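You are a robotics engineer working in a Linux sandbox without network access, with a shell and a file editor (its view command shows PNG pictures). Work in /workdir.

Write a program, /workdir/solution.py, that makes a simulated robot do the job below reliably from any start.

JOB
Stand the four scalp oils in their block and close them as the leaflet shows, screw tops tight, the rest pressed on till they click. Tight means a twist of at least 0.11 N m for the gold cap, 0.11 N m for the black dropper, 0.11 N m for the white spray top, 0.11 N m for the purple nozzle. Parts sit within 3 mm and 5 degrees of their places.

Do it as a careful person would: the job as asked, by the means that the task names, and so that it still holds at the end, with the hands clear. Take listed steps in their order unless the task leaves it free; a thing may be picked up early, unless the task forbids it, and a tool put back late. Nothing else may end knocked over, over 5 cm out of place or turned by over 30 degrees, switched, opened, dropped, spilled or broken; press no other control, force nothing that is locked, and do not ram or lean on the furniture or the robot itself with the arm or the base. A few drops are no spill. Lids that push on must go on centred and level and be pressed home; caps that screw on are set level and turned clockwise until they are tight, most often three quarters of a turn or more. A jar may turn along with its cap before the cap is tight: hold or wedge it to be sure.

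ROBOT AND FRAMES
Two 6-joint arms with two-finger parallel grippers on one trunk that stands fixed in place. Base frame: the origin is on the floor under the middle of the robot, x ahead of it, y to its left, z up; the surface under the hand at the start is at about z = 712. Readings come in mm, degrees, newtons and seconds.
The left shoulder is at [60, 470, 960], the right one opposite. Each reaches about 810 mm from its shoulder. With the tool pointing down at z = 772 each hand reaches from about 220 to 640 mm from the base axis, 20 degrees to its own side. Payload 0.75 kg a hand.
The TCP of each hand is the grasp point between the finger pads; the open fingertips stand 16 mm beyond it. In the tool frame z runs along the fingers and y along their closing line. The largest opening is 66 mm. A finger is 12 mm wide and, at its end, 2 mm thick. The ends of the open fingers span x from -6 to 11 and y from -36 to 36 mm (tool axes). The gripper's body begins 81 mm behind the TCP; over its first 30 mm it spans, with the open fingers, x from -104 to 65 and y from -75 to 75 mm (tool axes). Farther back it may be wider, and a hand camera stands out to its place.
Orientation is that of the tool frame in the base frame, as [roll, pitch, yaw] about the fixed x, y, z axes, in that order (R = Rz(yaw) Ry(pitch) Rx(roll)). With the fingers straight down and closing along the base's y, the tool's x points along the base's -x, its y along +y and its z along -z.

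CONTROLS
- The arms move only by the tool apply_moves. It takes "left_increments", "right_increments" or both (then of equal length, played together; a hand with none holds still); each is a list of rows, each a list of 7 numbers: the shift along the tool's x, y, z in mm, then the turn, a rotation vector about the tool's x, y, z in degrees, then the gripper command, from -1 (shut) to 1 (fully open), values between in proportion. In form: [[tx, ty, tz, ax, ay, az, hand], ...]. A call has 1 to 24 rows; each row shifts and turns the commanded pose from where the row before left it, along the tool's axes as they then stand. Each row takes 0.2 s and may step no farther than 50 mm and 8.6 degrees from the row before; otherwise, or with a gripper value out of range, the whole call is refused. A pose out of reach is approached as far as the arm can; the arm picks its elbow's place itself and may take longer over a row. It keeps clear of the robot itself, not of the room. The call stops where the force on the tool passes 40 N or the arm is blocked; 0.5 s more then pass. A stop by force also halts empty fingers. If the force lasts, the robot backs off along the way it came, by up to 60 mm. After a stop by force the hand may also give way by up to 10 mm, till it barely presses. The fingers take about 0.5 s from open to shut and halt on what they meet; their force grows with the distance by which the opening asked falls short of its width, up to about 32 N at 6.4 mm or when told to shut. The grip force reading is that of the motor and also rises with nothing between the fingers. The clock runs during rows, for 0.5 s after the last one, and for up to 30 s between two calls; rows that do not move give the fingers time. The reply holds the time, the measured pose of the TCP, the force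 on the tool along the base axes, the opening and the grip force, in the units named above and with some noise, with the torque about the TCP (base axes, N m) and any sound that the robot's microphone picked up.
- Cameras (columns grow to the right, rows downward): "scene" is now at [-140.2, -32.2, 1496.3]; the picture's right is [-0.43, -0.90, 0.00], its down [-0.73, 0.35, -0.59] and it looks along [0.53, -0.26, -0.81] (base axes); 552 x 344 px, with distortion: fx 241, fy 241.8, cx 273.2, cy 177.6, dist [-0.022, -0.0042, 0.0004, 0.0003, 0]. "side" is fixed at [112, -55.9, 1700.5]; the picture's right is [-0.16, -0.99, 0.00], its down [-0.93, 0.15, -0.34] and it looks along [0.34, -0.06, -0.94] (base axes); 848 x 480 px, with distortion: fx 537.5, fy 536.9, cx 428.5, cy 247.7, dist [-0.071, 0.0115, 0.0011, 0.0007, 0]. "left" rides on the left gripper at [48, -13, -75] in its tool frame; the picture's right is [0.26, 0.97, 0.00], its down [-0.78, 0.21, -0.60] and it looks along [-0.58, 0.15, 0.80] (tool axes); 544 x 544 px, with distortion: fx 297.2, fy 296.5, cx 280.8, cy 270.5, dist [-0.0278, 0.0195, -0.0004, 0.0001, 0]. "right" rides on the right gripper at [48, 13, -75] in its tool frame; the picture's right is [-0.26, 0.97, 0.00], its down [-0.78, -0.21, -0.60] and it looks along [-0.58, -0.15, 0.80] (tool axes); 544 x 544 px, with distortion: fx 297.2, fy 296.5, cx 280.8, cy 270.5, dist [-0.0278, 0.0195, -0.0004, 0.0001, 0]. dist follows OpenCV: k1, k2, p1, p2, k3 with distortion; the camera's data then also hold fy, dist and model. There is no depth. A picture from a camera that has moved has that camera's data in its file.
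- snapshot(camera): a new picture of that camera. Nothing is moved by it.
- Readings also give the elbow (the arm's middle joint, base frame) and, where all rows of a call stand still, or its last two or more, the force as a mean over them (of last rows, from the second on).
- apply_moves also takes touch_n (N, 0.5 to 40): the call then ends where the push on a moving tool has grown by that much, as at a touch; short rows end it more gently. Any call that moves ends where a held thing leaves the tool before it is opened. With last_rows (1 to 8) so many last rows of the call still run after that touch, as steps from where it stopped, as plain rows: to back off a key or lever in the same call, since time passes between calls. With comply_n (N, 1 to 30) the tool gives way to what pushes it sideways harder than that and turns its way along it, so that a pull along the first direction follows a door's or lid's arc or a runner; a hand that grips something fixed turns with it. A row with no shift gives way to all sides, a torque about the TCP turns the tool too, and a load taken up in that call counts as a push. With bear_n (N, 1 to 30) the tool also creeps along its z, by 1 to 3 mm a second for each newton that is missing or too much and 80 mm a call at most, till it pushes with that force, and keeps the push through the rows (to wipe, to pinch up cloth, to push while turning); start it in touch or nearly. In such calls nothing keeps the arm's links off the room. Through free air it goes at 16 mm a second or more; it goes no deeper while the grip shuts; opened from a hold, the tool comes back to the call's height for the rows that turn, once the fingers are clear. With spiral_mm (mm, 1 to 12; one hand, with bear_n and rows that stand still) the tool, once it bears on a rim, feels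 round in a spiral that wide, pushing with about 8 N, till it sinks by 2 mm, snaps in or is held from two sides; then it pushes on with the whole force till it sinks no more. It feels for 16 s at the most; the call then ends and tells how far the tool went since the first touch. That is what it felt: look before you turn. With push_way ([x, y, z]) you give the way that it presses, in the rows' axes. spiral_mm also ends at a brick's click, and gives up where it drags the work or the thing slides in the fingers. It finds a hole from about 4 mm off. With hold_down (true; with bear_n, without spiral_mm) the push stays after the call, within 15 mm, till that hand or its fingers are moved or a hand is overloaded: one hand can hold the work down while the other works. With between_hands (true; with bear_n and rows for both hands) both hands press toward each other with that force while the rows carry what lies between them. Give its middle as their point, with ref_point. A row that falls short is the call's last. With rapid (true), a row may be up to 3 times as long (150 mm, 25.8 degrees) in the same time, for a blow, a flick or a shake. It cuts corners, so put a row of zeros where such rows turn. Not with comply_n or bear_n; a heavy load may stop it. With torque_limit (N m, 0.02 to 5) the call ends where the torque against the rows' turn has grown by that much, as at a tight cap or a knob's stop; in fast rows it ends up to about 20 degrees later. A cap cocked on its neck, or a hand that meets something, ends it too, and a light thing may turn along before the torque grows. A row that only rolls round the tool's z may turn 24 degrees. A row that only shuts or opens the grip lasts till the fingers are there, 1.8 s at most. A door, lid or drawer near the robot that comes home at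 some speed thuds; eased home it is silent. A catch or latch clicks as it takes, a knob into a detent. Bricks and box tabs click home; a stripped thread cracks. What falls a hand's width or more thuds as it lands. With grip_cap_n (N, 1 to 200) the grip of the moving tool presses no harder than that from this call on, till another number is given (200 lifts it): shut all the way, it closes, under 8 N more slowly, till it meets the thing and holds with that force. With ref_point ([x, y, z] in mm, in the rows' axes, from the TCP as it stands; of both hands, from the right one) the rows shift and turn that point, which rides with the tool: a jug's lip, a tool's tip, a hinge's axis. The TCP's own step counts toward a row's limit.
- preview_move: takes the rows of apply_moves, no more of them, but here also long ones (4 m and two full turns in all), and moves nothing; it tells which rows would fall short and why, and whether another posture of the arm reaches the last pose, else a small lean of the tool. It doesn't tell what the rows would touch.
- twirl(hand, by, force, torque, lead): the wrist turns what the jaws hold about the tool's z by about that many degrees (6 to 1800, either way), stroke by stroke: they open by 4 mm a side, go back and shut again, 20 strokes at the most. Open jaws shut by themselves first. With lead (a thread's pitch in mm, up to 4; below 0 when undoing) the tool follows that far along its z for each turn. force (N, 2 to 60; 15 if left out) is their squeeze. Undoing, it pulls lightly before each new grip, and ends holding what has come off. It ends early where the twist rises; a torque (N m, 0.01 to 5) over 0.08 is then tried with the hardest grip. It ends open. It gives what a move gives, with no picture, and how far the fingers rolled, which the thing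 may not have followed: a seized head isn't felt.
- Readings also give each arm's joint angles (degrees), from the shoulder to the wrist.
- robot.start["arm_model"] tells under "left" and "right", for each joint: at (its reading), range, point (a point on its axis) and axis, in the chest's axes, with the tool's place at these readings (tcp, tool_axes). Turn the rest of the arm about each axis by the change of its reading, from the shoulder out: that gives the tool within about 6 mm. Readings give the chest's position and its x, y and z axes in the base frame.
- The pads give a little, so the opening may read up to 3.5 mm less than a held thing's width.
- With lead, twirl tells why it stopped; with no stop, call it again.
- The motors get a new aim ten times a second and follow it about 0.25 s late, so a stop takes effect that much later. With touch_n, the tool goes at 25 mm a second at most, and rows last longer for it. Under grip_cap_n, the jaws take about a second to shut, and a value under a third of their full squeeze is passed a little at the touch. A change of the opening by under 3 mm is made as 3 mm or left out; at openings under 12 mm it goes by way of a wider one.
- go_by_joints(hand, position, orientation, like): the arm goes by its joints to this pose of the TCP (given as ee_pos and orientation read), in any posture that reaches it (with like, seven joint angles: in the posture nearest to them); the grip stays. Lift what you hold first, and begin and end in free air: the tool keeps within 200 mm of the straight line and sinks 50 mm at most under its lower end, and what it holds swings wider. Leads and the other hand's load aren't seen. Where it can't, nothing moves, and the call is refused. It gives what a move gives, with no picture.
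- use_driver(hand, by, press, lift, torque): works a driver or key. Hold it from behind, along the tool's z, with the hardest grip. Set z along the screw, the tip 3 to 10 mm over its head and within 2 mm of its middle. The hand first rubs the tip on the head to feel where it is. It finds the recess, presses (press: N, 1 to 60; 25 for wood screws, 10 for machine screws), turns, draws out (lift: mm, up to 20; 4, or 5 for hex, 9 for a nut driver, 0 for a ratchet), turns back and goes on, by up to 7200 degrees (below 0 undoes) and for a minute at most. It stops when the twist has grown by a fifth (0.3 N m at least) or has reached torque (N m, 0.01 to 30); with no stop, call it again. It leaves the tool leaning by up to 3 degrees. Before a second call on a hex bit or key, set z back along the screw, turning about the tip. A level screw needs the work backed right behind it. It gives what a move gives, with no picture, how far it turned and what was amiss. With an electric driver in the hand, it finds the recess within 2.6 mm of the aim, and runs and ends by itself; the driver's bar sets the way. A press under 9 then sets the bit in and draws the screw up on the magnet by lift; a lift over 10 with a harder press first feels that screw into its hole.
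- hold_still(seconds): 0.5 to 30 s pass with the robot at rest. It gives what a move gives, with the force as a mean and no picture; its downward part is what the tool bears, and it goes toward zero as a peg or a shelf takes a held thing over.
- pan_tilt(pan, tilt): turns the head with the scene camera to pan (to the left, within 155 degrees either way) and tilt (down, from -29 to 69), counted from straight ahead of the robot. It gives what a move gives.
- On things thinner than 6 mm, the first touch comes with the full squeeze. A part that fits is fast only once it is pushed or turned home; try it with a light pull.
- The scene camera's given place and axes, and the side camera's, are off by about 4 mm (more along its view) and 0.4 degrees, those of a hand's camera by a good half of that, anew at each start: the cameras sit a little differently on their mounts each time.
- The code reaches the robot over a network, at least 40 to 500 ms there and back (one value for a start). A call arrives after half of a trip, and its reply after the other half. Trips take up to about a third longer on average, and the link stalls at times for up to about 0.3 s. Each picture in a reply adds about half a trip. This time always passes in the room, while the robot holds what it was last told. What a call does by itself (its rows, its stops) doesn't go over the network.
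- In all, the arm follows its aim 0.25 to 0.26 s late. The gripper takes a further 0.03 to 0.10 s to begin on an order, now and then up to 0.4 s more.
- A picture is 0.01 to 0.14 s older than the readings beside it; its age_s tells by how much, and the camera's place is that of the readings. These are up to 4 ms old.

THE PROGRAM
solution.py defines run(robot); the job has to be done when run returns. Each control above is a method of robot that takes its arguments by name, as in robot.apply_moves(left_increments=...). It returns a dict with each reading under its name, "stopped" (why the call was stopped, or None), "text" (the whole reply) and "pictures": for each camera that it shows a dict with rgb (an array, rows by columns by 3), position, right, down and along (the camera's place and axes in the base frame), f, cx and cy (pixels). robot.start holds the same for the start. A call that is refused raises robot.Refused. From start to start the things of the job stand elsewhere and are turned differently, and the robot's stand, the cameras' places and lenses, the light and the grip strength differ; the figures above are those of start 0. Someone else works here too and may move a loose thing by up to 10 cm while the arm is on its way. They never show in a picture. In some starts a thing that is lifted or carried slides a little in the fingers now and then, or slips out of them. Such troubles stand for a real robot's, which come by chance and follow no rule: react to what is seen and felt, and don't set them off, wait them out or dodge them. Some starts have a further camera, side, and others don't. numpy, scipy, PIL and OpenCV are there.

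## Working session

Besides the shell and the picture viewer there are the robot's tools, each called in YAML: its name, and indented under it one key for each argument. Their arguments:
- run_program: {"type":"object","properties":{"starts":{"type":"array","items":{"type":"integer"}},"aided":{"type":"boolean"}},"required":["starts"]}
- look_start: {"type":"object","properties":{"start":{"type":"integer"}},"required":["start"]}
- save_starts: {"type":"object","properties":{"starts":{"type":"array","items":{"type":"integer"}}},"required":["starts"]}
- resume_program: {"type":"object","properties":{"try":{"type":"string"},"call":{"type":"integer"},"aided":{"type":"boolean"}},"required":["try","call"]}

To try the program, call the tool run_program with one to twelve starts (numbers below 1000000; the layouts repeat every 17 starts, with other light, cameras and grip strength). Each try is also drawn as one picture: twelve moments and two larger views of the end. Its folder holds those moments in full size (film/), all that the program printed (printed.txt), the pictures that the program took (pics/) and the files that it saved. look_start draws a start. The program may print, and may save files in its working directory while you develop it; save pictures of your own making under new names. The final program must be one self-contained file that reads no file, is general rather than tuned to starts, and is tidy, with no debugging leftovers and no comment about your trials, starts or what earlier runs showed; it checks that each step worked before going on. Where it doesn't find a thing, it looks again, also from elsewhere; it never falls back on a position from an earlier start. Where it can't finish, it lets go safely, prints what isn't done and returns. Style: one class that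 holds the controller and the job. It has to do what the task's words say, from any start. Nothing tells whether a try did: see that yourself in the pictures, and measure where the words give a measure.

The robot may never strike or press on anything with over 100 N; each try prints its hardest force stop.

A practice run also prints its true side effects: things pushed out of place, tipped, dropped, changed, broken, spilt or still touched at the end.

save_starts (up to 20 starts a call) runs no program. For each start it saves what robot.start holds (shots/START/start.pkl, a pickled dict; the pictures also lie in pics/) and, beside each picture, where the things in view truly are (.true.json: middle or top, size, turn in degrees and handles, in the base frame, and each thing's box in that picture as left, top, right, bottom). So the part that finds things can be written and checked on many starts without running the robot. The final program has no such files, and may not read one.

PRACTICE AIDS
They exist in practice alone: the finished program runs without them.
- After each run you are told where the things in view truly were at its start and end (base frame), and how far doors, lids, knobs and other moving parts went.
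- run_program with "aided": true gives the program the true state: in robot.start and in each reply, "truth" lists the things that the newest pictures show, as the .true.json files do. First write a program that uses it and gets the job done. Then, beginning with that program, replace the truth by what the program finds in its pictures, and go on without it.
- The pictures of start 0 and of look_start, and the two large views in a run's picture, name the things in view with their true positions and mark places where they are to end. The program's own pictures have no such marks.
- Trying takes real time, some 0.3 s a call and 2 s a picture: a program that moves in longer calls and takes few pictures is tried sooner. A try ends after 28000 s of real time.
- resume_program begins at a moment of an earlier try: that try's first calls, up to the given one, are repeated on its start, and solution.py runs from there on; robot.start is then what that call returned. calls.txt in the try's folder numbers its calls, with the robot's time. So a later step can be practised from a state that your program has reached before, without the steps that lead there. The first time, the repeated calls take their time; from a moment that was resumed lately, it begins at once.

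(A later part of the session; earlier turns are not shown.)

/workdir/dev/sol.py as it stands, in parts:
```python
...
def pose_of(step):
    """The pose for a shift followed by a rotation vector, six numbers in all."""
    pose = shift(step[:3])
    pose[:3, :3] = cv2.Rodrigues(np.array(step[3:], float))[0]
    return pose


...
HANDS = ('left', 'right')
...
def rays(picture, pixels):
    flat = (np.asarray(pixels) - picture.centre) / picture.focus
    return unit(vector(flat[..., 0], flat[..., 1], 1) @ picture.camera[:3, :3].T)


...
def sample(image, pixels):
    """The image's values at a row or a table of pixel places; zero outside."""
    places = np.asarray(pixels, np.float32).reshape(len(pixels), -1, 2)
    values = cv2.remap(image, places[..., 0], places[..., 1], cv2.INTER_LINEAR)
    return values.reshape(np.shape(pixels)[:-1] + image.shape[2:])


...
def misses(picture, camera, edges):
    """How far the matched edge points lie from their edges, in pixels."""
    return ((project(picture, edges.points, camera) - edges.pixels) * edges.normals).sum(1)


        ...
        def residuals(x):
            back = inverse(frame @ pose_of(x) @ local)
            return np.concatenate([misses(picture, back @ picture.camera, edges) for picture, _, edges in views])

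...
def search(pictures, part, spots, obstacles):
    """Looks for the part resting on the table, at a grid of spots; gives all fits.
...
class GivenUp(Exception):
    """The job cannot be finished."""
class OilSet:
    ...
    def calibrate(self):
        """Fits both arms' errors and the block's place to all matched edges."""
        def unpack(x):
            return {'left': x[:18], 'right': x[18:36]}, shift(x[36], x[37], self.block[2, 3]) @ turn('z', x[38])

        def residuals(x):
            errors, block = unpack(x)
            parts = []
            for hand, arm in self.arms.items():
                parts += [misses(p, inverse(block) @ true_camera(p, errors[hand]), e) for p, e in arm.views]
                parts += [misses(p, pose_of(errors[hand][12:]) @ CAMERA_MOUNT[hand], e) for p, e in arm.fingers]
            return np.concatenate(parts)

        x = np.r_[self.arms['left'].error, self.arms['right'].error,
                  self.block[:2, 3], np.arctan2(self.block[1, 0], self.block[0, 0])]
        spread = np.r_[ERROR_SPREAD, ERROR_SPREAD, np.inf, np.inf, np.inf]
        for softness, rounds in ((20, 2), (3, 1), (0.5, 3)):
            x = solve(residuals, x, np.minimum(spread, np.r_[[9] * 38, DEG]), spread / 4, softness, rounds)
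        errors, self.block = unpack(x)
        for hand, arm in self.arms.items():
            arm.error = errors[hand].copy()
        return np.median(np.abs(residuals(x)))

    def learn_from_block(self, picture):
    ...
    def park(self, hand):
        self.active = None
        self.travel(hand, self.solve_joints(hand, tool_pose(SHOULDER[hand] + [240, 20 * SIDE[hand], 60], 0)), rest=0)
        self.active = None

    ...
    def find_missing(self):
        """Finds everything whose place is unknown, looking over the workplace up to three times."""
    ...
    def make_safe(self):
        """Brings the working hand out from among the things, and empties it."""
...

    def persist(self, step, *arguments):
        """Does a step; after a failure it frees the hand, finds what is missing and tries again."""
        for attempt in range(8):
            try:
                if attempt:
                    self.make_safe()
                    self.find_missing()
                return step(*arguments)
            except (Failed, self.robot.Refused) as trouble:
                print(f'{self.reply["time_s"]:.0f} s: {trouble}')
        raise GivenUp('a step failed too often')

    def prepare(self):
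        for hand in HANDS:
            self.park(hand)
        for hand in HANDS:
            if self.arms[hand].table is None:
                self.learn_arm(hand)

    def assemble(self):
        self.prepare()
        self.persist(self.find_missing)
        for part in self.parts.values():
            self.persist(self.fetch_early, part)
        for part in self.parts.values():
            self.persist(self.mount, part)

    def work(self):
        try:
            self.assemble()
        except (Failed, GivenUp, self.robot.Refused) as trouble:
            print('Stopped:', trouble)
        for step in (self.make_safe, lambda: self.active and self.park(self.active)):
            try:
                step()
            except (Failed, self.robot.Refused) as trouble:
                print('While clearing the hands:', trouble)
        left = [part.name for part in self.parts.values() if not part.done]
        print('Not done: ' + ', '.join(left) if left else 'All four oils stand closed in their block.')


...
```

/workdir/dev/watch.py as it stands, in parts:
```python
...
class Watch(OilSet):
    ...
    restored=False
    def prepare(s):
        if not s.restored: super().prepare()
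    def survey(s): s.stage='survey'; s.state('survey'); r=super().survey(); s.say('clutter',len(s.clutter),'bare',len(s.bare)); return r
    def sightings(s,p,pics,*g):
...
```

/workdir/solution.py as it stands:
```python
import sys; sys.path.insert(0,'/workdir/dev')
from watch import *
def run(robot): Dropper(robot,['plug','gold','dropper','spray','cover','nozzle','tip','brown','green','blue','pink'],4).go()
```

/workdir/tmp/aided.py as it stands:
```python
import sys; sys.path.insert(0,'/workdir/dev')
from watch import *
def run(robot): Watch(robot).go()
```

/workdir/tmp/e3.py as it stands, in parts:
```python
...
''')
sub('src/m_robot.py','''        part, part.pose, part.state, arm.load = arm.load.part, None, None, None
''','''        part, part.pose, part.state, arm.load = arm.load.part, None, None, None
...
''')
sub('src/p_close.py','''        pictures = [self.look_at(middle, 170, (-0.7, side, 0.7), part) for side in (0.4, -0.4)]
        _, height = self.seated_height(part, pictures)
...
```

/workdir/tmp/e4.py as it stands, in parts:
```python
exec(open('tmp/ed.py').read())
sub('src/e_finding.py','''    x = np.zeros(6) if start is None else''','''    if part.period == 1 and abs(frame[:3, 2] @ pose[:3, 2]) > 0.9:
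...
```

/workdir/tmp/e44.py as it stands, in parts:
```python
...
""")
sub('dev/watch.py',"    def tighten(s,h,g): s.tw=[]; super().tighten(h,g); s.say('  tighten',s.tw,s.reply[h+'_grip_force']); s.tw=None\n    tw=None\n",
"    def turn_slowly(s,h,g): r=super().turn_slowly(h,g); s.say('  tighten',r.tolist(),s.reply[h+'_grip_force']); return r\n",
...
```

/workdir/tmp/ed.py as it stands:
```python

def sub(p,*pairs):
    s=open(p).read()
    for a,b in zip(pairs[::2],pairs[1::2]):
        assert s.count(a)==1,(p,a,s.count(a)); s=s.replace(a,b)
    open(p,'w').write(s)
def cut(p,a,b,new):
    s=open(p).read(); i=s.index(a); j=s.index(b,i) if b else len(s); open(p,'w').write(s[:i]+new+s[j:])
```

```bash
cd /workdir && cat src/a_geometry.py src/b_gripper.py src/c_block.py
```

```text
"""Stands four scalp oils in their block and closes them as the leaflet shows.

Lengths are in mm and angles in radians; a pose is a 4 x 4 matrix in the base frame.
"""
import itertools
from types import SimpleNamespace as Record

import cv2
import numpy as np
from scipy import ndimage
from scipy.spatial.transform import Rotation

DEG = np.pi / 180
UP = np.array([0.0, 0.0, 1.0])
TABLE = 712.0


# ---------------------------------------------------------------- geometry

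def unit(v):
    return v / np.maximum(np.linalg.norm(v, axis=-1, keepdims=True), 1e-9)


def norm(v):
    return np.linalg.norm(v, axis=-1)


def vector(*parts):
    return np.stack(np.broadcast_arrays(*parts), -1).astype(float)


def shift(x, y=None, z=None):
    """Translations, from vectors or from their three parts."""
    p = np.asarray(x, float) if y is None else vector(x, y, z)
    pose = np.tile(np.eye(4), p.shape[:-1] + (1, 1))
    pose[..., :3, 3] = p
    return pose


def turn(axis, angle):
    """Rotations about the axis 'x', 'y' or 'z'."""
    i, j = {'x': (1, 2), 'y': (2, 0), 'z': (0, 1)}[axis]
    pose = np.tile(np.eye(4), np.shape(angle) + (1, 1))
    pose[..., i, i] = pose[..., j, j] = np.cos(angle)
    pose[..., j, i] = np.sin(angle)
    pose[..., i, j] = -np.sin(angle)
    return pose


def pose_of(step):
    """The pose for a shift followed by a rotation vector, six numbers in all."""
    pose = shift(step[:3])
    pose[:3, :3] = cv2.Rodrigues(np.array(step[3:], float))[0]
    return pose


def step_of(pose):
    return np.r_[pose[:3, 3], Rotation.from_matrix(pose[:3, :3]).as_rotvec()]


def inverse(pose):
    return np.linalg.inv(pose)


def apply(pose, points):
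    return points @ np.swapaxes(pose[..., :3, :3], -1, -2) + pose[..., None, :3, 3]


def angle_between(a, b):
    return np.arccos(np.clip((unit(a) * unit(b)).sum(-1), -1, 1))


def wrap(angle, period=2 * np.pi):
    return (angle + period / 2) % period - period / 2


CIRCLE = vector(np.cos(np.arange(12) * 30 * DEG), np.sin(np.arange(12) * 30 * DEG), 0)


def grid(*axes):
    """All combinations of the given values, one flat array for each axis."""
    return [a.ravel() for a in np.meshgrid(*axes, indexing='ij')]


def between(start, end, count):
    """Poses on the straight way from start (left out) to end."""
    spin = step_of(inverse(start) @ end) * [0, 0, 0, 1, 1, 1]
    return np.array([shift((end - start)[:3, 3] * k) @ start @ pose_of(spin * k)
                     for k in np.arange(1, count + 1) / count])


def tool_pose(point, heading, lean=0.0, roll=0.0):
    """Fingers down, their tips swung out along the heading by lean, the hand camera at the back."""
    return shift(point) @ turn('z', heading) @ turn('y', np.pi - lean) @ turn('z', roll)


# ---------------------------------------------------------------- the arms

HANDS = ('left', 'right')
SIDE = {'left': 1, 'right': -1}
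SHOULDER = {hand: np.array([60, 470 * SIDE[hand], 960.0]) for hand in HANDS}
JOINT_SIGN = {'left': np.array([-1, 1, 1, -1, 1, -1]), 'right': np.ones(6)}
UPPER_ARM, ELBOW_OFFSET, FOREARM, HAND_LENGTH = 305.85, 11.227 * DEG, 300.0, 199.75
JOINT_LOW = np.array([-150, -100, 24, -165, 12, -172]) * DEG
JOINT_HIGH = np.array([150, 66, 168, 165, 123, 172]) * DEG
JOINT_GIVE = np.array([0.15, 0.154, 0.144, 0.7, 0.3, 0.7]) * DEG  # per N m
JOINT_FRICTION = np.array([0.15, 0.19, 0.17, 0.11, 0.21, 0.14]) * DEG
GEAR_LOSS = np.array([0.3, 0.58, 0.55, 0.0, 0.2, 0.0])  # friction that grows with the load
CAMERA_MOUNT = {hand: shift(47.7, -12.6 * SIDE[hand], -75.3) @ turn('z', (90 - 14.83 * SIDE[hand]) * DEG)
                @ turn('x', -36.65 * DEG) for hand in HANDS}

# How far an arm may differ from its readings: joint zeros, the arm's foot, the camera's seat.
ERROR_SPREAD = np.r_[[4 * DEG] * 6, [6] * 3, [1 * DEG] * 3, [4] * 3, [0.25 * DEG] * 3]


def joint_frames(q):
    """The frames of the six joints and of the tool, seen from the shoulder."""
    links = (turn('z', q[..., 0]),
             turn('y', q[..., 1] + ELBOW_OFFSET),
             shift(0, 0, UPPER_ARM) @ turn('y', q[..., 2] - ELBOW_OFFSET - np.pi / 2),
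             turn('x', q[..., 3]),
             shift(FOREARM, 0, 0) @ turn('y', q[..., 4]),
             turn('x', q[..., 5]),
             shift(HAND_LENGTH, 0, 0) @ turn('y', np.pi / 2))
    return list(itertools.accumulate(links, np.matmul))


def arm_foot(hand, error):
    return shift(SHOULDER[hand]) @ pose_of(error[6:12])


def tool_at(hand, q, error=np.zeros(18)):
    return arm_foot(hand, error) @ joint_frames(q + error[:6])[-1]


def joints_for(hand, pose, error=np.zeros(18)):
    """The joint readings that put the tool at the pose; the elbow is straight where it is too far."""
    pose = inverse(arm_foot(hand, error)) @ pose
    x, y, z = np.moveaxis(pose[..., :3, 3] - pose[..., :3, 2] * HAND_LENGTH, -1, 0)
    waist = np.arctan2(y, x)
    cosine = (x * x + y * y + z * z - UPPER_ARM ** 2 - FOREARM ** 2) / (2 * UPPER_ARM * FOREARM)
    bend = np.arccos(np.clip(cosine, -1, 1))
    pitch = np.arctan2(np.hypot(x, y), z) - np.arctan2(FOREARM * np.sin(bend), UPPER_ARM + FOREARM * np.cos(bend))
    m = turn('y', np.pi / 2 - pitch - bend) @ turn('z', -waist) @ pose @ turn('y', -np.pi / 2)
    return vector(waist, pitch - ELBOW_OFFSET, bend + ELBOW_OFFSET, np.arctan2(m[..., 1, 0], -m[..., 2, 0]),
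                  np.arccos(np.clip(m[..., 0, 0], -1, 1)), np.arctan2(m[..., 0, 1], m[..., 0, 2])) - error[:6]


def joint_room(q):
    """How far the joints are from the nearest limit; below zero they are beyond it."""
    return np.minimum(q - JOINT_LOW, JOINT_HIGH - q).min(-1)


def jacobian(q):
    """The tool's shift and turn for each joint's turn, a column for each joint."""
    frames = joint_frames(q)
    axes = np.array([frame[:3, k] for frame, k in zip(frames, (2, 1, 1, 0, 1, 0))])
    arms = np.array([(frames[-1] - frame)[:3, 3] for frame in frames[:6]])
    return np.c_[np.cross(axes, arms), axes].T


def gravity_torques(q):
    frames = joint_frames(q)
    weights = ((1, 7.8, (0, 0, 214)), (2, 3.1, (105, 0, 0)), (3, 4.0, (251, 0, 0)),
               (4, 1.1, (47, 0, 0)), (5, 5.9, (100, 0, 10)))
    torques = np.zeros(6)
    for link, weight, centre in weights:
        centre = apply(frames[link], np.array([centre]))[0]
        for j, k in enumerate((2, 1, 1, 0, 1, 0)[:link + 1]):
            torques[j] += np.cross(centre - frames[j][:3, 3], -UP) @ frames[j][:3, k] * weight / 1000
    return torques


def heading_to(hand, point):
    away = np.asarray(point) - SHOULDER[hand]
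    return np.arctan2(away[..., 1], away[..., 0])


# ---------------------------------------------------------------- the gripper and what it may hit

OPEN = 66.0


def box_points(xs, ys, zs, pitch=22):
    """Points on the faces of a box."""
    axes = [np.linspace(low, high, int(np.ceil((high - low) / pitch)) + 1) for low, high in (xs, ys, zs)]
    points = vector(*grid(*axes))
    return points[((points == points.min(0)) | (points == points.max(0))).any(1)]


GRIPPER_BODY = np.concatenate([box_points((-25, 25), (-76, 76), (-97, -73), 26),
                               box_points((38, 65), (-26, 26), (-92, -69), 27),
                               box_points((-112, -60), (-23, 23), (-140, -93), 27),
                               box_points((-27, 27), (-27, 27), (-230, -130), 54)])


def gripper_points(gap):
    """Points on the outside of the gripper, in the tool frame."""
    z = np.array([16, 8, 0, -8, -18, -30, -42, -55, -70])
    levels = (-70, -55, -14, 0, 16)
    back, front, thick = (np.interp(z, levels, v) for v in
                          ((-28, -28, -11, -6, -1.4), (31, 31, 16, 12, 8.4), (30, 27, 14, 8, 1.5)))
    fingers = [vector(x, side * (gap / 2 + y), z) for side in (-1, 1)
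               for x, y in ((back, 0), (front, 0), (back / 2 + 1, thick), (front / 2 + 1, thick))]
    return np.concatenate(fingers + [GRIPPER_BODY])


def box(pose, size, radius=0.0):
    """An obstacle around the pose's origin; radius rounds its edges along z."""
    return Record(into=inverse(pose), centre=pose[:3, 3], half=np.asarray(size, float) / 2, radius=radius, field=None)


def cloud(points, cell=8.0):
    """An obstacle made of measured points, as a table of distances; stray points are left out."""
    corner, shape = np.array([100.0, -900.0, TABLE]), (120, 200, 45)
    counts, _ = np.histogramdd((points - corner) / cell, shape, [(0, n) for n in shape])
    filled = (counts > 0) & (ndimage.uniform_filter(counts, 3) * 27 > 7.5)
    filled[-1, 0, 0] = True
    return Record(corner=corner, cell=cell, field=np.float32(ndimage.distance_transform_edt(~filled) * cell - cell))


def clearance(points, obstacles, limit=50.0):
    """The least distance of each set of points from the obstacles, up to the limit."""
    flat = points.reshape(-1, 3)
    least, (x, y, z) = np.full(len(flat), limit), flat.T.copy()
    for thing in obstacles:
        if thing.field is not None:
            cells = np.clip(((flat - thing.corner) / thing.cell).astype(int), 0, np.subtract(thing.field.shape, 1))
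            least = np.minimum(least, thing.field[tuple(cells.T)])
            continue
        reach = np.abs(thing.into[:3, :3].T) @ thing.half + limit
        near = np.flatnonzero(z < thing.centre[2] + reach[2])
        near = near[(np.abs(x[near] - thing.centre[0]) < reach[0]) & (np.abs(y[near] - thing.centre[1]) < reach[1])]
        if len(near):
            beyond = np.abs(apply(thing.into, flat[near])) - thing.half + [thing.radius, thing.radius, 0]
            aside = norm(np.maximum(beyond[:, :2], 0)) + np.minimum(beyond[:, :2].max(1), 0) - thing.radius
            beyond = vector(aside, beyond[:, 2])
            least[near] = np.minimum(least[near], norm(np.maximum(beyond, 0)) + np.minimum(beyond.max(1), 0))
    return least.reshape(points.shape[:-1]).min(-1)


def view_poses(hand, target, distances, leans, rolls=range(-180, 180, 30), headings=(0,), above=16):
    """Tool poses from which the hand camera sees the target, that many degrees above its axis."""
    distance, lean, roll, heading = grid(distances, leans, rolls, headings)
    poses = tool_pose(target, heading_to(hand, target) + heading * DEG, lean * DEG, roll * DEG)
    sight = CAMERA_MOUNT[hand] @ turn('x', above * DEG) @ shift(0, 0, distance)
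    return poses @ shift(-sight[:, :3, 3])


# ---------------------------------------------------------------- pictures

def project(picture, points, camera=None):
    local = apply(inverse(picture.camera if camera is None else camera), points)
    return local[..., :2] / np.maximum(local[..., 2:], 1.0) * picture.focus + picture.centre


def rays(picture, pixels):
    flat = (np.asarray(pixels) - picture.centre) / picture.focus
    return unit(vector(flat[..., 0], flat[..., 1], 1) @ picture.camera[:3, :3].T)


def on_level(picture, pixels, z):
    """Where the pixels' rays meet the level z."""
    eye, ray = picture.camera[:3, 3], rays(picture, pixels)
    return eye + ray * (z - eye[2]) / np.minimum(ray[..., 2:], -1e-3)


def sample(image, pixels):
    """The image's values at a row or a table of pixel places; zero outside."""
    places = np.asarray(pixels, np.float32).reshape(len(pixels), -1, 2)
    values = cv2.remap(image, places[..., 0], places[..., 1], cv2.INTER_LINEAR)
    return values.reshape(np.shape(pixels)[:-1] + image.shape[2:])


def fill_hull(mask, pixels, value):
    hull = cv2.convexHull(np.clip(pixels, -5000, 5000).astype(np.float32))
    cv2.fillConvexPoly(mask, np.round(hull * 16).astype(np.int32), value, shift=4)


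def edge_normals(picture, camera, points, tangents, outward):
    """The pixels of edge points and the unit normals there, turned to the outward side."""
    pixels = project(picture, points, camera)
    along = unit(project(picture, points + tangents * 0.2, camera) - pixels)
    normals = vector(-along[:, 1], along[:, 0])
    sides = ((project(picture, points + outward * 0.2, camera) - pixels) * normals).sum(1)
    return pixels, normals * np.sign(sides)[:, None]


def cross_lines(image, pixels, normals, reach):
    """The image along each normal, in half pixels, and the offsets of those samples."""
    offsets = np.arange(-reach, reach + 0.1, 0.5)
    lines = pixels[:, None] + normals[:, None] * offsets[:, None]
    aside = vector(-normals[:, 1], normals[:, 0])[:, None]
    return sum(sample(image, lines + aside * k) for k in (-1.5, 0, 1.5)) / 3, offsets


def strongest(score, offsets):
    """Each line's peak, the nearer one preferred: its offset to a fraction of a pixel and its height."""
    k = np.clip((score * np.exp(-0.5 * (offsets / offsets[-1]) ** 2)).argmax(1), 1, len(offsets) - 2)
    before, peak, after = (score[np.arange(len(k)), k + d] for d in (-1, 0, 1))
    return offsets[k] + 0.5 * np.clip(0.5 * (before - after) / np.minimum(before - 2 * peak + after, -1e-6), -1, 1), peak


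def find_edges(picture, camera, model, reach, seen=None):
    """Matches a model's edge points to the picture. Edges marked dark are darker on their outward side."""
    pixels, normals = edge_normals(picture, camera, model.points, model.tangents, model.outward)
    values, offsets = cross_lines(picture.lab, pixels, normals, reach + 1)
    slope = values[:, 2:] - values[:, :-2]
    offset, height = strongest(np.where(model.dark[:, None], -slope[..., 0], norm(slope * [1, 2, 2])), offsets[1:-1])
    good = (height > 1) & (sample(picture.clear if seen is None else seen, pixels) > 0.99)
    return Record(points=model.points[good], pixels=(pixels + normals * offset[:, None])[good], normals=normals[good])


def misses(picture, camera, edges):
    """How far the matched edge points lie from their edges, in pixels."""
    return ((project(picture, edges.points, camera) - edges.pixels) * edges.normals).sum(1)


def solve(residuals, start, scales, spread=None, softness=0.5, rounds=6, trust=1.0, slack=0.0):
    """Gauss-Newton steps that discount outliers; spread ties the unknowns to zero, with slack less so from afar."""
    x, scales = np.array(start, float), np.asarray(scales, float)
    for _ in range(rounds):
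        r, pull = residuals(x), 1 / np.hypot(1e3 * scales if spread is None else spread, slack * x)
        slopes = np.array([(residuals(x + d) - r) * 1e3 for d in np.diag(scales * 1e-3)]).T
        weights = np.sqrt(trust / (softness ** 2 + r ** 2))
        x += scales * np.linalg.lstsq(np.r_[slopes * weights[:, None], np.diag(pull * scales)],
                                      -np.r_[r * weights, pull * x], rcond=None)[0]
    return x


def edge_model(lines):
    """Edge points from lines given as (start, end, outward direction, dark, number of points)."""
    rows = [(np.add(a, np.subtract(b, a) * (k + 0.5) / count), unit(np.subtract(b, a)), outward, dark)
            for a, b, outward, dark, count in lines for k in range(count)]
    points, tangents, outward, dark = map(np.array, zip(*rows))
    return Record(points=points, tangents=tangents, outward=outward, dark=dark)


def finger_edges(gap):
    """The fingertips' outline as the hand's own camera sees it, in the tool frame."""
    lines = []
    for s in (-1, 1):
        y = s * gap / 2
        lines += [((-1.8, y, 14), (-5.6, y, -4), (1, 0, 0), True, 10),
                  ((8.85, y + s * 2.0, 14), (14.4, y + s * 14.05, -14), (-1, 0, 0), True, 12),
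                  ((-0.5, y, 16), (7.5, y, 16), (0, s, -0.2), True, 8)]
    return edge_model(lines)


def finger_corners(gap, side):
    """The corners of one finger, in the tool frame."""
    levels = ((16, -1.4, 8.4, 1.5), (0, -6, 12, 8), (-14, -11, 16, 14), (-55, -28, 31, 27))
    return np.array([(x, side * (gap / 2 + y), z) for z, back, front, thick in levels
                     for x in (back, front) for y in (0, thick)])


# ---------------------------------------------------------------- the block

BLOCK_SIZE = np.array([72.0, 264.0, 34.0])
POCKETS = {'brown': (96, 28.5), 'blue': (34, 35.5), 'green': (-30, 39.5), 'pink': (-96, 43.5)}


def block_edges():
    """The rim of the block's top and its pockets, from the middle of the top."""
    rectangles = [(0, BLOCK_SIZE[:2] / 2, False)] + [(y, (width / 2, width / 2), True) for y, width in POCKETS.values()]
    lines = []
    for y, half, pocket in rectangles:
        for out in np.array([(1, 0, 0), (0, 1, 0), (-1, 0, 0), (0, -1, 0)]):
            middle = [0, y, -1.3 if pocket else 0] + out * [*half, 0]
            along = np.cross(UP, out) * [half[0] - 2, half[1] - 2, 0]
            lines.append((middle - along, middle + along, -out if pocket else out, pocket,
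                          8 if pocket else int(norm(along) / 3)))
    return edge_model(lines)


BLOCK_EDGES = block_edges()


def match_block(picture, near, reach, yaws, scale=2.0):
    """Searches a view from above for the block's pockets; gives the score and the block's pose."""
    half = int(reach / scale) + 75
    y, x = np.mgrid[-half:half + 1, -half:half + 1] * scale
    level = TABLE + BLOCK_SIZE[2]
    pixels = project(picture, vector(near[0] + x, near[1] + y, level))
    light = cv2.GaussianBlur(np.log(sample(picture.lab[..., 0], pixels) + 5), (0, 0), 1.0)
    slope = vector(cv2.Sobel(light, -1, 1, 0), cv2.Sobel(light, -1, 0, 1))
    slope *= cv2.erode(sample(picture.clear, pixels), np.ones((7, 7)))[..., None] / (norm(slope)[..., None] + 0.25)
    slope = cv2.GaussianBlur(slope.astype(np.float32), (0, 0), 1.0)
    points, outward = BLOCK_EDGES.points[BLOCK_EDGES.dark], BLOCK_EDGES.outward[BLOCK_EDGES.dark]
    best = (-1.0, None)
    for yaw, size in itertools.product(yaws, (0.93, 0.965, 1.0, 1.035, 1.07)):
        spots = np.round(apply(turn('z', yaw), points)[:, :2] * size / scale).astype(int) + 75
        span = 2 * (half - 75) + 1
        score = -sum(slope[v:v + span, u:u + span] @ n for (u, v), n in
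                     zip(spots, apply(turn('z', yaw), outward)[:, :2].astype(np.float32))) / len(spots)
        v, u = np.unravel_index(score.argmax(), score.shape)
        if score[v, u] > best[0]:
            spot = np.add(near[:2], (np.array([u, v]) - half + 75) * scale)
            best = (score[v, u], shift(*spot, level) @ turn('z', yaw) @ np.diag([size, size, 1, 1]))
    return best


def fit_block(picture, guess):
    """The block's edges in the picture, from a rough pose; None where they don't fit."""
    points = BLOCK_EDGES.points
    wanted = project(picture, apply(guess, points))
    start = inverse(shift(guess[:3, 3]) @ turn('z', np.arctan2(guess[1, 0], guess[0, 0]))) @ picture.camera
    scales = [1, 1, 1, DEG, DEG, DEG]
    x = solve(lambda x: (project(picture, points, pose_of(x) @ start) - wanted).ravel(), np.zeros(6), scales)
    for reach in (7, 5, 4, 3, 2):
        edges = find_edges(picture, pose_of(x) @ start, BLOCK_EDGES, reach)
        if len(edges.points) < 90:
            return None
        x = solve(lambda x: misses(picture, pose_of(x) @ start, edges), x, scales,
                  [50, 50, 50, 6 * DEG, 6 * DEG, 6 * DEG], reach / 4, 3)
    edges.error = np.median(np.abs(misses(picture, pose_of(x) @ start, edges)))
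    edges.camera = pose_of(x) @ start
    return edges if edges.error < 0.45 else None


def read_pose(reply, hand):
    pose = shift(reply[hand + '_ee_pos'])
    pose[:3, :3] = Rotation.from_euler('xyz', reply[hand + '_orientation'], degrees=True).as_matrix()
    return pose


def read_joints(reply, hand):
    """The joint readings, sharpened by the finer reading of the tool's pose."""
    q = np.array(reply[hand + '_joint angles'])[[0, 1, 3, 4, 5, 6]] * JOINT_SIGN[hand] * DEG
    seen, model = read_pose(reply, hand), tool_at(hand, q)
    off = np.r_[(seen - model)[:3, 3], step_of(seen @ inverse(model))[3:]]
    weights = np.array([10, 10, 10, 2000, 2000, 2000])
    return q + np.linalg.lstsq(np.r_[jacobian(q) * weights[:, None], np.eye(6) * 1000],
                               np.r_[off * weights, np.zeros(6)], rcond=None)[0]


def true_camera(picture, error):
    """Where the camera really was, given the arm's errors."""
    hand, q = picture.hand, picture.joints
    tool = tool_at(hand, q, error) @ picture.rest
    return tool @ pose_of(error[12:]) @ CAMERA_MOUNT[hand]


def make_picture(raw, reply, hand, error):
    """A hand camera's picture without distortion, with its pose and the part that the fingers leave clear."""
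    matrix = np.array([[raw['f'], 0, raw['cx']], [0, raw['fy'], raw['cy']], [0, 0, 1]])
    maps = cv2.initUndistortRectifyMap(matrix, np.array(raw['dist']), None, matrix, raw['rgb'].shape[1::-1], cv2.CV_32F)
    rgb = cv2.remap(raw['rgb'], *maps, cv2.INTER_CUBIC, borderMode=cv2.BORDER_REPLICATE)
    told = shift(raw['position'])
    told[:3, :3] = Rotation.from_matrix(np.stack([raw['right'], raw['down'], raw['along']], 1)).as_matrix()
    q = read_joints(reply, hand)
    picture = Record(hand=hand, joints=q, rest=inverse(tool_at(hand, q)) @ told @ inverse(CAMERA_MOUNT[hand]),
                     gap=reply[hand + '_finger_gap'], focus=np.diag(matrix)[:2], centre=matrix[:2, 2], rgb=rgb,
                     lab=cv2.GaussianBlur(cv2.cvtColor(rgb / np.float32(255), cv2.COLOR_RGB2Lab), (0, 0), 0.7))
    picture.camera, picture.tool = true_camera(picture, error), tool_at(hand, q, error) @ picture.rest
    clear = np.zeros(rgb.shape[:2], np.uint8)
    clear[3:-3, 3:-3] = 1
    for side in (-1, 1):
        fill_hull(clear, project(picture, finger_corners(picture.gap, side), pose_of(error[12:]) @ CAMERA_MOUNT[hand]), 0)
    picture.clear = cv2.erode(clear, np.ones((7, 7))).astype(np.float32)
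    return picture
```

```bash
cd /workdir && python3 - <<'E'
import ast,re,collections
src=open('dev/sol.py').read(); T=ast.parse(src)
words=collections.Counter(re.findall(r'[A-Za-z_]\w*',src))
names=set()
for n in ast.walk(T):
    if isinstance(n,(ast.FunctionDef,ast.ClassDef)): names.add(n.name)
    if isinstance(n,ast.Name) and isinstance(n.ctx,ast.Store): names.add(n.id)
    if isinstance(n,ast.Attribute) and isinstance(n.ctx,ast.Store): names.add(n.attr)
    if isinstance(n,ast.keyword) and n.arg: names.add(n.arg)
    if isinstance(n,ast.alias): names.add(n.asname or n.name)
print('once:',sorted(n for n in names if words[n]<2))
for f in ast.walk(T):
    if isinstance(f,ast.FunctionDef):
        loads={n.id for n in ast.walk(f) if isinstance(n,ast.Name) and isinstance(n.ctx,ast.Load)}
        un=[n.id for n in ast.walk(f) if isinstance(n,ast.Name) and isinstance(n.ctx,ast.Store) and n.id not in loads and n.id!='_']+[a.arg for a in f.args.args if a.arg not in loads and a.arg!='self']
        if un: print(f.name,un)
print(max(map(len,src.split('\n'))),len(src.split('\n')),[l for l in src.split('\n') if '#' in l and '----' not in l])
E
```

```text
once: ['__init__', 'borderMode', 'borderValue', 'flags', 'indexing', 'on_level', 'orientation', 'returnPoints', 'torque_limit']
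130 2016 ['JOINT_GIVE = np.array([0.15, 0.154, 0.144, 0.7, 0.3, 0.7]) * DEG  # per N m', 'GEAR_LOSS = np.array([0.3, 0.58, 0.55, 0.0, 0.2, 0.0])  # friction that grows with the load', "# How far an arm may differ from its readings: joint zeros, the arm's foot, the camera's seat.", 'TIGHT = 0.11  # N m', "# Log colours beside the table's (brightness, red over green, green over blue): how common, mean, Cholesky factor.", "        spread = [*spread[:5], 0.2 * DEG]  # a round part's turn about its axis can't be seen", '# How far a part may be from where it is thought to be.']
```

```bash
cd /workdir; python3 - <<'E'
import re,glob,numpy as np,collections
R=collections.defaultdict(list)
for f in sorted(glob.glob('runs/039_*/log.txt')+glob.glob('runs/040_*/log.txt')+glob.glob('runs/037_*/log.txt')):
    k=None;t=[]
    for l in open(f,errors='ignore'):
        m=re.search(r'== state (\w+)',l)
        if m and m[1]!='survey': k=m[1]
        m=re.search(r'tighten (\[.*\]) ([\d.]+)',l)
        if m: t.append((np.array(eval(m[1])),float(m[2])))
        if 'seated' in l and len(t)>=2:
            R[k].append((np.sort(t[-1][0]-t[0][0])[-3].round(2),(t[-1][0]-t[0][0]).max().round(2),t[-1][1],len(t))); t=[]
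for k,v in R.items():
    v=np.array(v); print(k,len(v),'twist',np.sort(v[:,0]),'grip',v[:,2].min(),v[:,2].max(),'n',v[:,3].max())
E
```

```text
gold 21 twist [0.23 0.23 0.24 0.24 0.25 0.26 0.28 0.29 0.29 0.3  0.32 0.32 0.33 0.34
 0.34 0.36 0.4  0.4  0.41 0.42 0.43] grip 21.7 33.0 n 2.0
dropper 21 twist [0.2  0.21 0.22 0.24 0.24 0.27 0.27 0.27 0.28 0.29 0.3  0.33 0.35 0.36
 0.36 0.37 0.37 0.37 0.38 0.38 0.48] grip 23.0 33.1 n 2.0
spray 21 twist [0.19 0.22 0.25 0.25 0.26 0.27 0.29 0.32 0.32 0.34 0.35 0.36 0.36 0.36
 0.37 0.4  0.4  0.41 0.44 0.44 0.47] grip 21.8 33.6 n 2.0
nozzle 20 twist [0.25 0.29 0.31 0.32 0.32 0.33 0.33 0.34 0.35 0.36 0.36 0.38 0.39 0.4
 0.41 0.43 0.43 0.43 0.49 0.55] grip 23.3 33.2 n 2.0
```

```bash
cd /workdir && python3 - <<'E'
exec(open('tmp/ed.py').read())
cut('src/c_block.py',"def rays(","def sample(","")
sub('src/c_block.py',"""    edges.error = np.median(np.abs(misses(picture, pose_of(x) @ start, edges)))
    edges.camera = pose_of(x) @ start
    return edges if edges.error < 0.45 else None
""","""    return edges if np.median(np.abs(misses(picture, pose_of(x) @ start, edges))) < 0.45 else None
""")
sub('src/m_robot.py',"""        return np.median(np.abs(residuals(x)))
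""","")
cut('src/p_close.py',"    def persist(","    def work(",'''    def prepare(self):
        """Learns the arms that are not known yet and finds whatever is missing."""
        unknown = [hand for hand in HANDS if self.arms[hand].table is None]
        for step, hand in itertools.product((self.park, self.learn_arm), unknown):
            step(hand)
        self.find_missing()

    def persist(self, step, part):
        """Does a step; after a failure it frees the hand, finds what is missing and tries again."""
        for attempt in range(8):
            try:
                if attempt:
                    self.make_safe()
                self.prepare()
                return step(part)
            except (Failed, self.robot.Refused) as trouble:
                print(f'{self.reply["time_s"]:.0f} s: {trouble}')
        raise GivenUp('a step failed too often')

''')
cut('src/p_close.py',"    def work(","        left = [",'''    def clear_hands(self):
        """Empties the working hand and takes it away."""
        for step in (self.make_safe, lambda: self.active and self.park(self.active)):
            try:
                step()
            except (Failed, self.robot.Refused) as trouble:
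                print('While clearing the hands:', trouble)

    def work(self):
        try:
            for step, part in itertools.product((self.fetch_early, self.mount), self.parts.values()):
                self.persist(step, part)
        except GivenUp as trouble:
            print('Stopped:', trouble)
        finally:
            self.clear_hands()
''')
sub('dev/watch.py',"""    def prepare(s):
        if not s.restored: super().prepare()
""","")
E
python3 dev/build.py; tail -62 dev/sol.py; grep -n "on_level\|rays(" dev/*.py tmp/*.py | head; grep -n "def check_around" -A6 dev/sol.py
```

```text
    def make_safe(self):
        """Brings the working hand out from among the things, and empties it."""
        hand = self.active
        if hand is None:
            return
        arm = self.arms[hand]
        if arm.load is None:
            self.grip(hand, min(max(arm.gap, self.reply[hand + '_finger_gap'] + 8), OPEN))
        arm.goal = self.joints(hand)
        rise = 50 - (arm.load.part.low if arm.load else 0)
        path = self.line_path(hand, shift(0, 0, rise) @ self.tool(hand), 10)
        if joint_room(path).min() < -2 * DEG:
            path = self.joint_path(hand, arm.goal, self.raised(hand, arm.goal, rise), 12)
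        self.play(hand, path)
        if arm.load is not None:
            part = arm.load.part
            self.free_hand(hand)
            if part.plain:
                self.forget(part)

    def prepare(self):
        """Learns the arms that are not known yet and finds whatever is missing."""
        unknown = [hand for hand in HANDS if self.arms[hand].table is None]
        for step, hand in itertools.product((self.park, self.learn_arm), unknown):
            step(hand)
        self.find_missing()

    def persist(self, step, part):
        """Does a step; after a failure it frees the hand, finds what is missing and tries again."""
        for attempt in range(8):
            try:
                if attempt:
                    self.make_safe()
                self.prepare()
                return step(part)
            except (Failed, self.robot.Refused) as trouble:
                print(f'{self.reply["time_s"]:.0f} s: {trouble}')
        raise GivenUp('a step failed too often')

    def clear_hands(self):
        """Empties the working hand and takes it away."""
        for step in (self.make_safe, lambda: self.active and self.park(self.active)):
            try:
                step()
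            except (Failed, self.robot.Refused) as trouble:
                print('While clearing the hands:', trouble)

    def work(self):
        try:
            for step, part in itertools.product((self.fetch_early, self.mount), self.parts.values()):
                self.persist(step, part)
        except GivenUp as trouble:
            print('Stopped:', trouble)
        finally:
            self.clear_hands()
        left = [part.name for part in self.parts.values() if not part.done]
        print('Not done: ' + ', '.join(left) if left else 'All four oils stand closed in their block.')


def run(robot):
    OilSet(robot).work()
dev/sol.py:29:    return np.stack(np.broadcast_arrays(*parts), -1).astype(float)
tmp/c_block_old.py:10:def rays(picture, pixels):
tmp/c_block_old.py:15:def on_level(picture, pixels, z):
tmp/c_block_old.py:17:    eye, ray = picture.camera[:3, 3], rays(picture, pixels)
tmp/colours.py:12:        uv=vector(*np.meshgrid(np.arange(544),np.arange(544))); X=on_level(p,uv,TABLE)-s.block[:3,3]
tmp/good_030.py:29:    return np.stack(np.broadcast_arrays(*parts), -1).astype(float)
tmp/good_030.py:257:def rays(picture, pixels):
tmp/good_030.py:262:def on_level(picture, pixels, z):
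tmp/good_030.py:264:    eye, ray = picture.camera[:3, 3], rays(picture, pixels)
1510:    def check_around(self, picture):
1511-        """Checks the places of the loose things near the hand."""
1512-        for part in (self.stand, *self.parts.values()):
1513-            if part.state in ('standing', 'lying') and norm(middle_of(part) - picture.tool[:3, 3]) < 220:
1514-                self.check_place(part, picture)
1515-
1516-    # ------------------------------------------------------------ picking and placing
```

```bash
cd /workdir && cp tmp/aided.py solution.py
```

```text
(no output)
```

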